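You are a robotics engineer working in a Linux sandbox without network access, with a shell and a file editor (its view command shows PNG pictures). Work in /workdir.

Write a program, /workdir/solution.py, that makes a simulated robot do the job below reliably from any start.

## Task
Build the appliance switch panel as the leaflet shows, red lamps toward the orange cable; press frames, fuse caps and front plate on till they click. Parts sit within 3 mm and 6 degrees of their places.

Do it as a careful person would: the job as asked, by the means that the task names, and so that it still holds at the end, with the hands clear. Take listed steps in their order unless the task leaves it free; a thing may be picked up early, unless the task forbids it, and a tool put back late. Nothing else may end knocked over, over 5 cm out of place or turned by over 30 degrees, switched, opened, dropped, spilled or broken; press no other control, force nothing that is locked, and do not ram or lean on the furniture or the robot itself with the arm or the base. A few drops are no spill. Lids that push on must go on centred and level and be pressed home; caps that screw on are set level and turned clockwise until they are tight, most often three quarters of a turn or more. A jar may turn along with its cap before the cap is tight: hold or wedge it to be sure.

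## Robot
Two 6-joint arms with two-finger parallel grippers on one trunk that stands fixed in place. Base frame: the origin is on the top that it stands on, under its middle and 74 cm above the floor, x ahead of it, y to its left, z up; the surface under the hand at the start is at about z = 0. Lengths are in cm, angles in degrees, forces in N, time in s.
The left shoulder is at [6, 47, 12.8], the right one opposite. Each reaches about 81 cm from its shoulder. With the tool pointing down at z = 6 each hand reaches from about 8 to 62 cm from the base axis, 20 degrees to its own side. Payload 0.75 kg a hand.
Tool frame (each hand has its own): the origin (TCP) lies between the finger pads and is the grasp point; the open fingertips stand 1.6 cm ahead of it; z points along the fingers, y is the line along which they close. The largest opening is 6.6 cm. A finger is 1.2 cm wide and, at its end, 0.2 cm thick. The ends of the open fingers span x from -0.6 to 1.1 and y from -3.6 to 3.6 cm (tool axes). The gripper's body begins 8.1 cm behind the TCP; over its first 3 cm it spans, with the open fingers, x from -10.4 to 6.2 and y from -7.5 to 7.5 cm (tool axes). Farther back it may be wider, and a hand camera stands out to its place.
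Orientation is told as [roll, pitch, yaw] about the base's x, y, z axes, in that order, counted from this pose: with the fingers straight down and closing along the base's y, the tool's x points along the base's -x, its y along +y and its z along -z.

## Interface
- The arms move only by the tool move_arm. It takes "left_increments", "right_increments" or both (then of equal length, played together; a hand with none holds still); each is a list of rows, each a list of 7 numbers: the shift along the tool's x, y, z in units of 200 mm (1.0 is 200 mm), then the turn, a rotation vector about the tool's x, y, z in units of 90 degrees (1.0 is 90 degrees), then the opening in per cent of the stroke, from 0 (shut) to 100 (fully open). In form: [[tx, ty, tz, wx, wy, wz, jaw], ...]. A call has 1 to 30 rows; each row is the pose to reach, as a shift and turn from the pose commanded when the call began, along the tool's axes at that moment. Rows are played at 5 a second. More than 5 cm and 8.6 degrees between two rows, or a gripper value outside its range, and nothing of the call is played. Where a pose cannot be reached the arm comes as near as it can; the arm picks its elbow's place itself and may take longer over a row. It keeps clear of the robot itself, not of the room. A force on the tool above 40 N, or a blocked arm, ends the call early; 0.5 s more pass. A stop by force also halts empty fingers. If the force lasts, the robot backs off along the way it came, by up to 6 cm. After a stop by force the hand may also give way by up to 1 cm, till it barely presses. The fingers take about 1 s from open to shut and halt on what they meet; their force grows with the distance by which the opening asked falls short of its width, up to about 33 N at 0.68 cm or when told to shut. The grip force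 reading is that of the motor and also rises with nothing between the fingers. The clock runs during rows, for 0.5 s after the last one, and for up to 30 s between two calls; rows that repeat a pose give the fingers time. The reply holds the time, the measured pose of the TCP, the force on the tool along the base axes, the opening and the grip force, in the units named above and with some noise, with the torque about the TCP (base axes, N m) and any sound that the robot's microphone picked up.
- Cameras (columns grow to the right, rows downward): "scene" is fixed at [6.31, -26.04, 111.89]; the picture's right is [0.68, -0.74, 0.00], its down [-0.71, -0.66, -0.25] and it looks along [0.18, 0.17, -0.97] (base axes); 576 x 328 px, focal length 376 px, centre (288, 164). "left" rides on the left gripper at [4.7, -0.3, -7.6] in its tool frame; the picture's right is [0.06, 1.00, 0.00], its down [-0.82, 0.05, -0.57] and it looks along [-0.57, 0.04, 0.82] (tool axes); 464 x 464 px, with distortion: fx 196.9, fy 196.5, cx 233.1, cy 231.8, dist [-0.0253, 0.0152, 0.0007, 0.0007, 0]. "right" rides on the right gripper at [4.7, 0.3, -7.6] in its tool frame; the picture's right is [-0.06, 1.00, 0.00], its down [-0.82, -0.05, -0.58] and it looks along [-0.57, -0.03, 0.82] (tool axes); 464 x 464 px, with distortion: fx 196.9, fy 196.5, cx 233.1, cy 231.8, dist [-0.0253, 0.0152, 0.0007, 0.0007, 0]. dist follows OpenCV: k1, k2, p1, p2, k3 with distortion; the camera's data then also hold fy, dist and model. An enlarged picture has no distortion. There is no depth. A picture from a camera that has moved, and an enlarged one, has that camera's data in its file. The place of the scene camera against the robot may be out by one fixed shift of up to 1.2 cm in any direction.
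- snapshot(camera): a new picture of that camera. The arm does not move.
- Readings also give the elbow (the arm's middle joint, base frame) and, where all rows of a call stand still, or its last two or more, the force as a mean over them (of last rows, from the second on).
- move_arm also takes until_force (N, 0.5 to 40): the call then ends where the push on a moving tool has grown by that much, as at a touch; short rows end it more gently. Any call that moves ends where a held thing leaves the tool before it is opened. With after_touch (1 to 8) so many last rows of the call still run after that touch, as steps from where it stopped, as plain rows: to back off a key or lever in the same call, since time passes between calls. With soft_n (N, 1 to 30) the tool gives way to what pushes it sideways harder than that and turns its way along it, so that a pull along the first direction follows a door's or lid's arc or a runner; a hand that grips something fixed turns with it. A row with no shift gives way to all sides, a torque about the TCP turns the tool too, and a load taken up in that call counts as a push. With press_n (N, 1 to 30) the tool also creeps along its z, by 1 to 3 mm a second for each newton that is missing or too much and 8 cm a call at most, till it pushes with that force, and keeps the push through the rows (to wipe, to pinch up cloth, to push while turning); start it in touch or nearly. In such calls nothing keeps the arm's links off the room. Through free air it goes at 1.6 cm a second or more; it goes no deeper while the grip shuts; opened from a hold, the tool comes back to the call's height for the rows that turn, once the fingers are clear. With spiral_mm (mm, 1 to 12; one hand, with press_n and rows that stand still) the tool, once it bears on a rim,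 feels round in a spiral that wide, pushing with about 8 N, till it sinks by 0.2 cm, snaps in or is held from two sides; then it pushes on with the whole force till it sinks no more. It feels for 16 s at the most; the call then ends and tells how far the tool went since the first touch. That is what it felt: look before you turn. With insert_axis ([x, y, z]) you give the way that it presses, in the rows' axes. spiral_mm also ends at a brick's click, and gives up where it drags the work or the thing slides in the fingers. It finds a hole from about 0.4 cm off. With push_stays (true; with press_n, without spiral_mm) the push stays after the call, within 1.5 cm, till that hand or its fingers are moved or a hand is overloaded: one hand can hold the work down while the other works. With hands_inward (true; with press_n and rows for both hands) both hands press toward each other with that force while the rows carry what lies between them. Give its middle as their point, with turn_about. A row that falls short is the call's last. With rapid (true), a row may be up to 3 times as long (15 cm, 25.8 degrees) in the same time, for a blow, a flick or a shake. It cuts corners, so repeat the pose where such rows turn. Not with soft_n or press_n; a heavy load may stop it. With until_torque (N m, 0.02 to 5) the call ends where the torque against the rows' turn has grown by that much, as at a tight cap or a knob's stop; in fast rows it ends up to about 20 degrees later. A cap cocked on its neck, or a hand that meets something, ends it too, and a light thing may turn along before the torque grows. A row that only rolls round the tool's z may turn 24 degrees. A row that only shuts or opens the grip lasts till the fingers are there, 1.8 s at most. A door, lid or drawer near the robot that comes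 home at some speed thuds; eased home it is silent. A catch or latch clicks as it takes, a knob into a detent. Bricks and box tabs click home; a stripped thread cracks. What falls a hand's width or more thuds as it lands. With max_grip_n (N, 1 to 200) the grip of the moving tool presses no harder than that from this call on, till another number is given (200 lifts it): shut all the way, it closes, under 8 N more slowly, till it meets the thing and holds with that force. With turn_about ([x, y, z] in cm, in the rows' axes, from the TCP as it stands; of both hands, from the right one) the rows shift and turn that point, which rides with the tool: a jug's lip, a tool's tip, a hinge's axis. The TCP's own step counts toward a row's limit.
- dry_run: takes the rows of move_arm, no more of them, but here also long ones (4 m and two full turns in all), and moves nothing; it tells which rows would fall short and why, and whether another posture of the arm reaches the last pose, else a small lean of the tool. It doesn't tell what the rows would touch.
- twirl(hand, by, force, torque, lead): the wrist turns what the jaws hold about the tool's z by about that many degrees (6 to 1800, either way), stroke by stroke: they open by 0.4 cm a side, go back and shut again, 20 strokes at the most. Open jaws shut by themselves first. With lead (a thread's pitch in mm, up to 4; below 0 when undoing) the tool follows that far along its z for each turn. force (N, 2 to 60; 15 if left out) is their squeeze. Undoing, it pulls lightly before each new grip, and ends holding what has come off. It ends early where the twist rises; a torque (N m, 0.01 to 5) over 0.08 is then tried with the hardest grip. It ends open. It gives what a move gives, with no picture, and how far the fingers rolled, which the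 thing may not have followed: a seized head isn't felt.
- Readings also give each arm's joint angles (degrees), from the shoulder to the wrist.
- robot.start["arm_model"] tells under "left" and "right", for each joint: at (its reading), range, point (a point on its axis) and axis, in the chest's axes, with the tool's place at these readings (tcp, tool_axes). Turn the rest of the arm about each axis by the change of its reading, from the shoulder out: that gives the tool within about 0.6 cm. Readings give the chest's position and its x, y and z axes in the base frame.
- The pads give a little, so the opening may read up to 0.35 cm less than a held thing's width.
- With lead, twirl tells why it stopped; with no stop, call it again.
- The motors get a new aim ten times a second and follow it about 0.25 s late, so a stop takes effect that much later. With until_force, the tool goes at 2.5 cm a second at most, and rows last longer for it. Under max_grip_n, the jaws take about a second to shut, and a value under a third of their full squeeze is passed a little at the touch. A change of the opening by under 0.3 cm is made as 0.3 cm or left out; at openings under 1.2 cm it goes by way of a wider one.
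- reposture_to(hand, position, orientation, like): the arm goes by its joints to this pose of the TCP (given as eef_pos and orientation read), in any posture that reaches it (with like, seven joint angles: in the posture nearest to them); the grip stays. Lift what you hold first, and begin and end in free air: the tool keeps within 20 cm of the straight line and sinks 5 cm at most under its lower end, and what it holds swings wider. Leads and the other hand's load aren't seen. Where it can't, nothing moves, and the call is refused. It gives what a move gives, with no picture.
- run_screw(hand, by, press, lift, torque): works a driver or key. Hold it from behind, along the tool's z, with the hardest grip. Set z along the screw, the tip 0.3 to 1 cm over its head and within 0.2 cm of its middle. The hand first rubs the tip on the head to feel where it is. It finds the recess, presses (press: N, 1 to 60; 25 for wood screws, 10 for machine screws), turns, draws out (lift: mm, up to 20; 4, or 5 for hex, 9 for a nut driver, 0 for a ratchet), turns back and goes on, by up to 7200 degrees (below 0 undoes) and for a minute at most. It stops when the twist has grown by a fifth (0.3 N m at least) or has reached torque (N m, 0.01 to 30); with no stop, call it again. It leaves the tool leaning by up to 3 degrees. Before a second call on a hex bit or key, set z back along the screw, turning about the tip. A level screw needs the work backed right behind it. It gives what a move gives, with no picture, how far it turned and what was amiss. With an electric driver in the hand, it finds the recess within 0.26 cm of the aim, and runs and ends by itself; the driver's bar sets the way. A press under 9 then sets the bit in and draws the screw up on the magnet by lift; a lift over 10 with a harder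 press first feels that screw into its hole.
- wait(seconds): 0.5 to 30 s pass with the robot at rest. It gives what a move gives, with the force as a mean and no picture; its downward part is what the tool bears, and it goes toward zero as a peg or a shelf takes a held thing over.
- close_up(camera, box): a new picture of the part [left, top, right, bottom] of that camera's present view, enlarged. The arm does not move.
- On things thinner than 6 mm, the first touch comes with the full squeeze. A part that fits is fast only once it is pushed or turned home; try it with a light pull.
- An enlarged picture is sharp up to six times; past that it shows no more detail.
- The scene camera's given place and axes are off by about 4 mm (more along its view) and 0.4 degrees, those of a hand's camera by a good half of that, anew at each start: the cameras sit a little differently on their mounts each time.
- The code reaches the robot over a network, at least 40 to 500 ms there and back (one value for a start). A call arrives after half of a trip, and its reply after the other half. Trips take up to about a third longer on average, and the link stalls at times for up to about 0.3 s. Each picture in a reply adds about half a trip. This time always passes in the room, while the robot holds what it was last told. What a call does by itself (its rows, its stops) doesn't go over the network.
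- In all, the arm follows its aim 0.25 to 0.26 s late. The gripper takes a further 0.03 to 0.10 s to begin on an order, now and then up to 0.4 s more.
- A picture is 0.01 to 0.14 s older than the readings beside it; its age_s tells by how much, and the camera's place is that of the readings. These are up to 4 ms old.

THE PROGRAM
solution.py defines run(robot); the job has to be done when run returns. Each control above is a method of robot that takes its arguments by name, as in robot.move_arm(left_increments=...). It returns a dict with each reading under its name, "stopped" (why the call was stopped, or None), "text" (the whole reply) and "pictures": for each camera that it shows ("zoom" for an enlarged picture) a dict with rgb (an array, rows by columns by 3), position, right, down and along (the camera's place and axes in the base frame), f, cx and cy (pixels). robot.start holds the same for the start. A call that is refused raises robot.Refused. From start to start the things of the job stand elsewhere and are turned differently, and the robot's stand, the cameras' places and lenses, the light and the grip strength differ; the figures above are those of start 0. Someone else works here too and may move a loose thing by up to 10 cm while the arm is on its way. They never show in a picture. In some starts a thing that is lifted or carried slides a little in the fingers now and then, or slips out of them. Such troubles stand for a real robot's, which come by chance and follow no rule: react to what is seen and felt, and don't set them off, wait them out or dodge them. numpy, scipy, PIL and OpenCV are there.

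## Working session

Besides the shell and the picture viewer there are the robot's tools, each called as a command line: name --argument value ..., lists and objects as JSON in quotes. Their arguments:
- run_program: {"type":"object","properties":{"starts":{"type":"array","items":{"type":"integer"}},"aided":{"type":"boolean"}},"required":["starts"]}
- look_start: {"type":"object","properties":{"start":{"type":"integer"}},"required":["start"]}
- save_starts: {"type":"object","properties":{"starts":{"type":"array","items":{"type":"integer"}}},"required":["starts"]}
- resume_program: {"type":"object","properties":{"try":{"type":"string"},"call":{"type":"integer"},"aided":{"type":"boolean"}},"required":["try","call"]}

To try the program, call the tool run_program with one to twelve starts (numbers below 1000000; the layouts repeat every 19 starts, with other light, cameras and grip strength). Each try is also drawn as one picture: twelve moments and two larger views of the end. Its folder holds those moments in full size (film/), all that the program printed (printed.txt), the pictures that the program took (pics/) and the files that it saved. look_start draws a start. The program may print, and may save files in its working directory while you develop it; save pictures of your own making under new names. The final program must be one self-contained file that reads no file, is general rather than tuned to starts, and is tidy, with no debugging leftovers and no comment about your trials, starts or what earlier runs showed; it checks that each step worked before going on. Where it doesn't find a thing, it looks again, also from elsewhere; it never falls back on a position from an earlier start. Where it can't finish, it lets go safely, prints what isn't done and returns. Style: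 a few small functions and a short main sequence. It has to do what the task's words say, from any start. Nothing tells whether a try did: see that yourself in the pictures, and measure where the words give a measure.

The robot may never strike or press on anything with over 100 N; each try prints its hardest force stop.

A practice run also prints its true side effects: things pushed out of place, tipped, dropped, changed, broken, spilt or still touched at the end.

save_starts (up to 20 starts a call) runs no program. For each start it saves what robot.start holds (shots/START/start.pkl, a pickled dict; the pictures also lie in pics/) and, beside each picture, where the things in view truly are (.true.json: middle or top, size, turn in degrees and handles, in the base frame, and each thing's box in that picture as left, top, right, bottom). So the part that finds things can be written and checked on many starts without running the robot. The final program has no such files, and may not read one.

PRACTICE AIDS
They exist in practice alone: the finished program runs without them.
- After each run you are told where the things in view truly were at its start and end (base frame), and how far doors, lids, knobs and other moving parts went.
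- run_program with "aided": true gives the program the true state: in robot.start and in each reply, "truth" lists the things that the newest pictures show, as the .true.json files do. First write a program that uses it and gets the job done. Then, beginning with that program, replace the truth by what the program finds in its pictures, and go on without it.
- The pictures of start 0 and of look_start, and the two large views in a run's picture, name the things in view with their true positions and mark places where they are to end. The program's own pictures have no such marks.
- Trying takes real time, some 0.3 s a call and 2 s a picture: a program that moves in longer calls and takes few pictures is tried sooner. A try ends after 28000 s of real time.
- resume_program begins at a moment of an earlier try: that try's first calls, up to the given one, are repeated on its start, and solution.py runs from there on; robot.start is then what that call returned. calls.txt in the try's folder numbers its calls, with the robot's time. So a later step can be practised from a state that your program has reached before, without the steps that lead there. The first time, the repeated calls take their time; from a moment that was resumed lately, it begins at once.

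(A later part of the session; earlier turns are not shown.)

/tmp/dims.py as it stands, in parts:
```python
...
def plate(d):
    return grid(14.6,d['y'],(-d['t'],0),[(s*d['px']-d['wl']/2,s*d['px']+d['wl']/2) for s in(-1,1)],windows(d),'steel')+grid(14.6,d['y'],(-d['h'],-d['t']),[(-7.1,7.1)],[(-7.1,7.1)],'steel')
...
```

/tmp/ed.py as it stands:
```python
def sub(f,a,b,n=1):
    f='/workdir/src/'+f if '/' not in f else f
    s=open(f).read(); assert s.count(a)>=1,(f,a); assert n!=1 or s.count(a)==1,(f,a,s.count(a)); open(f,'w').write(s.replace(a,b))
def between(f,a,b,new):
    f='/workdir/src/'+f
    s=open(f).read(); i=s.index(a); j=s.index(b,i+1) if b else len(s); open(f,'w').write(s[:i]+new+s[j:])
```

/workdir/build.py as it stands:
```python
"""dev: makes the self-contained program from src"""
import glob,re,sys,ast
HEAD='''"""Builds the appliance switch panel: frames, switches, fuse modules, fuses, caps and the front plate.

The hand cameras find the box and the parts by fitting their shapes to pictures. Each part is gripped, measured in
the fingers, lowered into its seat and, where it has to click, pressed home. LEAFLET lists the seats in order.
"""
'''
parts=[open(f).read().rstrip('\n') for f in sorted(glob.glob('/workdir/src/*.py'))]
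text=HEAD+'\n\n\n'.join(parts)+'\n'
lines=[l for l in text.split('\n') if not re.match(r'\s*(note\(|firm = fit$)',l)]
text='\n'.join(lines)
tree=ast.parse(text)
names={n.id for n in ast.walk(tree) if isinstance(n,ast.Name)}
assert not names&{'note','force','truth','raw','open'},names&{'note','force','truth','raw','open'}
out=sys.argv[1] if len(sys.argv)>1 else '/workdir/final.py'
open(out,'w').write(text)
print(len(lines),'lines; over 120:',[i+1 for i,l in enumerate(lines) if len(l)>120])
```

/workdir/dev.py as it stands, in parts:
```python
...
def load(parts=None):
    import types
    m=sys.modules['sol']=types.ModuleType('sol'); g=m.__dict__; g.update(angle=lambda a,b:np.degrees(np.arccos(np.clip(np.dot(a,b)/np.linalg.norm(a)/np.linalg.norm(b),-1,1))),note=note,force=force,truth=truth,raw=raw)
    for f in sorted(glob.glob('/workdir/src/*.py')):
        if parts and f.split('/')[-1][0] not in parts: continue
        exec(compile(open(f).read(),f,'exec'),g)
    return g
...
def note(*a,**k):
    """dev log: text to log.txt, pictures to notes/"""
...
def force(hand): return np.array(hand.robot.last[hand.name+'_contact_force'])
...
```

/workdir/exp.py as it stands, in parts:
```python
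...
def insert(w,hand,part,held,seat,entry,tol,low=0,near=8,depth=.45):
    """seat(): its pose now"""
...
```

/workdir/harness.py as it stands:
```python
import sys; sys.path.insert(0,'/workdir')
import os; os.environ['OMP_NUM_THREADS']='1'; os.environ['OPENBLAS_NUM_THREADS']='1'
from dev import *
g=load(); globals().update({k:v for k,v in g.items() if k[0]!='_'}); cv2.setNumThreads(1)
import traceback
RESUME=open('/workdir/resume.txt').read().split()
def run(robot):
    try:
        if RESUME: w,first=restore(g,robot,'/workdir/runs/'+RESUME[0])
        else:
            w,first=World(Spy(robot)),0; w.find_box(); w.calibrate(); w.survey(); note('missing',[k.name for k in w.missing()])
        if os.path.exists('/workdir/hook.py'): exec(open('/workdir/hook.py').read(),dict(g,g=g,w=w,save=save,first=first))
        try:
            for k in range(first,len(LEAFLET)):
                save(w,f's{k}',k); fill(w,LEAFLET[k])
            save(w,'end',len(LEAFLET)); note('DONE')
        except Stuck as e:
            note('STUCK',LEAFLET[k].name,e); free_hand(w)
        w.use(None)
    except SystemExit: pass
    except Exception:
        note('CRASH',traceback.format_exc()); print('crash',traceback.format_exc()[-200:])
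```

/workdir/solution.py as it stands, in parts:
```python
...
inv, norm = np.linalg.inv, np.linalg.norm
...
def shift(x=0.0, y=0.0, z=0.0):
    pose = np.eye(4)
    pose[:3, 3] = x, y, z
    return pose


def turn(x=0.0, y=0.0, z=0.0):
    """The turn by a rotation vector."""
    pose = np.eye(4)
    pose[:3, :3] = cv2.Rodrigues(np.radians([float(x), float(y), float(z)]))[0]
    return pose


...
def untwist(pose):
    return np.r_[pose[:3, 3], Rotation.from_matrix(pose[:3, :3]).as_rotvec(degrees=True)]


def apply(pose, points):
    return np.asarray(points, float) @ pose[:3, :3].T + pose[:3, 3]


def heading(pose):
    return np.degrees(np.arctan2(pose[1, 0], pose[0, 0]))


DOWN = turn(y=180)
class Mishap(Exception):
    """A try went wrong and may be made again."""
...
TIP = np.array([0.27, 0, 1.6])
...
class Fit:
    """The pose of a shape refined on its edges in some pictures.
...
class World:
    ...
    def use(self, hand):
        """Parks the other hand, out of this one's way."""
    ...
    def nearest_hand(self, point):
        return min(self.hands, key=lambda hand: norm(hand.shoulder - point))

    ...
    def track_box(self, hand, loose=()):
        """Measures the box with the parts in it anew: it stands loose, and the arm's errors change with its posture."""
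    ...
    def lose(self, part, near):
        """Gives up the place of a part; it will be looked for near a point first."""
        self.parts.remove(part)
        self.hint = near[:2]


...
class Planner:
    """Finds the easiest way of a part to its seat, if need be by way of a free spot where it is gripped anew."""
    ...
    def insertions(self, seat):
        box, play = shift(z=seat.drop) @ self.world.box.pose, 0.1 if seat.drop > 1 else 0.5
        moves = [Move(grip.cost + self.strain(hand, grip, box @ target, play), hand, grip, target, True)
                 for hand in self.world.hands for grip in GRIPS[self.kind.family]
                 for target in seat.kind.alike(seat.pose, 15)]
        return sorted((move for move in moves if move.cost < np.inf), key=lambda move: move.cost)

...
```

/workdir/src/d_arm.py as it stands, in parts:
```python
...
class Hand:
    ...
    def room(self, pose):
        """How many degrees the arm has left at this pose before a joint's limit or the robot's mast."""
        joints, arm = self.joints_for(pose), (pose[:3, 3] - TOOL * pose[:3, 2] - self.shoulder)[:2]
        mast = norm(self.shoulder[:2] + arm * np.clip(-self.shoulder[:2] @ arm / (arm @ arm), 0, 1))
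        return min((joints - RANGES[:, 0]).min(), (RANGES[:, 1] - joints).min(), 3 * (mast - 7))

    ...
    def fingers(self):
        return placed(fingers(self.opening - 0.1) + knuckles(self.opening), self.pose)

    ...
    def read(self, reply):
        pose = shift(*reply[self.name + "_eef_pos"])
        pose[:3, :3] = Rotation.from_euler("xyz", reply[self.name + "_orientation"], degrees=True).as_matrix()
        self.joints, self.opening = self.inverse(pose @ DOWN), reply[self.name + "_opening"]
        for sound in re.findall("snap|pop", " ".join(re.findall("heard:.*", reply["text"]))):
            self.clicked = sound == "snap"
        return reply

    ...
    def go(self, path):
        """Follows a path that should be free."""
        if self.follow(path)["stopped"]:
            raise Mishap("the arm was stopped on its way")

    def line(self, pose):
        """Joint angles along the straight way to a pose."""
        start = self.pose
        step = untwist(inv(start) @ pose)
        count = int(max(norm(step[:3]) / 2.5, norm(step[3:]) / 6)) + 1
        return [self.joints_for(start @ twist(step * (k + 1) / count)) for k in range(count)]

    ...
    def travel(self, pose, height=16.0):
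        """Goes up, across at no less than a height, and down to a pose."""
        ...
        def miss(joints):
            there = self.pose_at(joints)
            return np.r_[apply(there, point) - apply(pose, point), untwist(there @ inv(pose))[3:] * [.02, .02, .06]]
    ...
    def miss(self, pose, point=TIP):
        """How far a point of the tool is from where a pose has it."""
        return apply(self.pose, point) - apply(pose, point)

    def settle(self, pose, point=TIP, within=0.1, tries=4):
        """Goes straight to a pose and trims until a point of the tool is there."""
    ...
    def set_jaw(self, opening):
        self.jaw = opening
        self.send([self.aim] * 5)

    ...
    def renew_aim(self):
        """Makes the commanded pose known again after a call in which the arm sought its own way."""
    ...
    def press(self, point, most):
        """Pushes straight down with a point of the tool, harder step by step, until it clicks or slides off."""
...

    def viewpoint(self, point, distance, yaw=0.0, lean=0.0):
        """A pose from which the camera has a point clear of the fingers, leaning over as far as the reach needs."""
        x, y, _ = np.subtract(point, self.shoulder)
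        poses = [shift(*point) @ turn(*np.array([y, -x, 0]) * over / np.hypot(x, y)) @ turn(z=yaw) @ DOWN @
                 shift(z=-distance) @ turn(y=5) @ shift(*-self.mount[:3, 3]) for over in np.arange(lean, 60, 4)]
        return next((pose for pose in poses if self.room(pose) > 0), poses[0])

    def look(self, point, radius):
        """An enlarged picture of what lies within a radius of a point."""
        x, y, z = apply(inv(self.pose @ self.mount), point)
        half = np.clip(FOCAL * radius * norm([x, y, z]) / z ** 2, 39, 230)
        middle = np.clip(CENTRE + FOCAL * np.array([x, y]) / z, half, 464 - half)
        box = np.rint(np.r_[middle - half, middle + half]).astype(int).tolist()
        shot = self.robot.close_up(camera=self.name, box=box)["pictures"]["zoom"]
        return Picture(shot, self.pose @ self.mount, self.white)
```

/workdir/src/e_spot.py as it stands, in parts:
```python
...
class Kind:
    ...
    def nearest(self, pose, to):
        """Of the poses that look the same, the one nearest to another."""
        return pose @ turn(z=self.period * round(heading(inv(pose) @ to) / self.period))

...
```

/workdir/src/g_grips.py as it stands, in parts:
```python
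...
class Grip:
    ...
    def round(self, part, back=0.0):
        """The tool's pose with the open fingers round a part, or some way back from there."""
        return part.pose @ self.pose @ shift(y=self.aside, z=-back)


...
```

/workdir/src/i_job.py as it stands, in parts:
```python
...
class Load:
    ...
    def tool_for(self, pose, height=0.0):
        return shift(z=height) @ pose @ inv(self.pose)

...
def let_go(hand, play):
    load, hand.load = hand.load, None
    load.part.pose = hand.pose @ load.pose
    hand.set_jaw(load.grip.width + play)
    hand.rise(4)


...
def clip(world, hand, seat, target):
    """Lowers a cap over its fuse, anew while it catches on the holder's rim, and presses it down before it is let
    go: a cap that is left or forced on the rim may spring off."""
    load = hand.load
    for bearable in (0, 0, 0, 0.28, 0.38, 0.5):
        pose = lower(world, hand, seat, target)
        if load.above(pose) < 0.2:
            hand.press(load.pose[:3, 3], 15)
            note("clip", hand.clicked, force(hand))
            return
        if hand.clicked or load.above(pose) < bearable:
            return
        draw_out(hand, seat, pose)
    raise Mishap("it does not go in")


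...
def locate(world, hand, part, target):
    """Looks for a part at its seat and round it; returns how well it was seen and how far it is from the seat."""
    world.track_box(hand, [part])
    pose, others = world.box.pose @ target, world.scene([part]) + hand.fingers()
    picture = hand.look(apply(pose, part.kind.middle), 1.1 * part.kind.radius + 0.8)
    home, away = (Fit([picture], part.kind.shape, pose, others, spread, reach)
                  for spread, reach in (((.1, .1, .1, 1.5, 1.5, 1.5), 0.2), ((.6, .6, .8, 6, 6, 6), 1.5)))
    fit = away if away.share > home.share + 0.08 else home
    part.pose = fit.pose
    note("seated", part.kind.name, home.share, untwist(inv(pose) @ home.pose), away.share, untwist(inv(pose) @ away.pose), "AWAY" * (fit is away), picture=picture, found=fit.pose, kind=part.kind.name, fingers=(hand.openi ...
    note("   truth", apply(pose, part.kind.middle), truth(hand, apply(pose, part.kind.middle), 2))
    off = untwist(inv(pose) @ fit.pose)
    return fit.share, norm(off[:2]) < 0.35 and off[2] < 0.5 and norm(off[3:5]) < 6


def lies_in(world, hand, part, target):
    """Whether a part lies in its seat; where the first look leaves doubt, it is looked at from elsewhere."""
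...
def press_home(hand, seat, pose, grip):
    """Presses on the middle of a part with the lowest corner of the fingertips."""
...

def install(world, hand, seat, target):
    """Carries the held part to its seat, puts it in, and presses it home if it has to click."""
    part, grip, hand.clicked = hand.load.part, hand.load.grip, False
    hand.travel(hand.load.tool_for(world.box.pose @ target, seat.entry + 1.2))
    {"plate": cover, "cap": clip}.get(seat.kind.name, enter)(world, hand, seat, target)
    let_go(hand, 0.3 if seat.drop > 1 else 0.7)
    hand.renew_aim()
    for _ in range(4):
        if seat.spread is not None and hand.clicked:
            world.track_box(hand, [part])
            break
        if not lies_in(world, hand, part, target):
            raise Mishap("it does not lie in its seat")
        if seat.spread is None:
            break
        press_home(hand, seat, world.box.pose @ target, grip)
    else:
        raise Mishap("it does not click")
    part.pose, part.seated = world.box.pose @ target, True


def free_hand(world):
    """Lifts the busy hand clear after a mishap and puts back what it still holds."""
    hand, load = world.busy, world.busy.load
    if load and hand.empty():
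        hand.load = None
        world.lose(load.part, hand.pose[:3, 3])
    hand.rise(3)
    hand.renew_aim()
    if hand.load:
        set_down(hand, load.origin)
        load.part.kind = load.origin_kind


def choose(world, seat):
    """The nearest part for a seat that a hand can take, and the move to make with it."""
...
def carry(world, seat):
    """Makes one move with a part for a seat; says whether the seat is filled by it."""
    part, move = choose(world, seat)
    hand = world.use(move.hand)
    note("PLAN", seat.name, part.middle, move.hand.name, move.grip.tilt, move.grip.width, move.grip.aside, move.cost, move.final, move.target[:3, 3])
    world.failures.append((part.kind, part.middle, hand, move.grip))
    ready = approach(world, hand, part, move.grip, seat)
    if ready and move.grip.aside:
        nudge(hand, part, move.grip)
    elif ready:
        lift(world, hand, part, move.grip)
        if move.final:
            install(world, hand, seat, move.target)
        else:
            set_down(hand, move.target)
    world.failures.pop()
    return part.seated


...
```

```bash
cd /workdir; cp old/final_068.py solution.py; cat runs/074_start191/printed.txt
```

```text
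   858.6 [30.47, 4.62, 11.54] [-2.8, -4.8, -0.9] 1.49 []
held [([30.6, 4.7, 10.1], 0)]
   860.7 [30.52, 4.68, 11.73] [-2.8, -7.1, -2.5] 2.29 []
open [([30.4, 4.6, 9.7], 0)]
   862.2 [30.29, 4.24, 12.16] [-0.1, 0.5, -3.3] 2.29 []
risen [([30.4, 4.6, 9.7], 0)]
```

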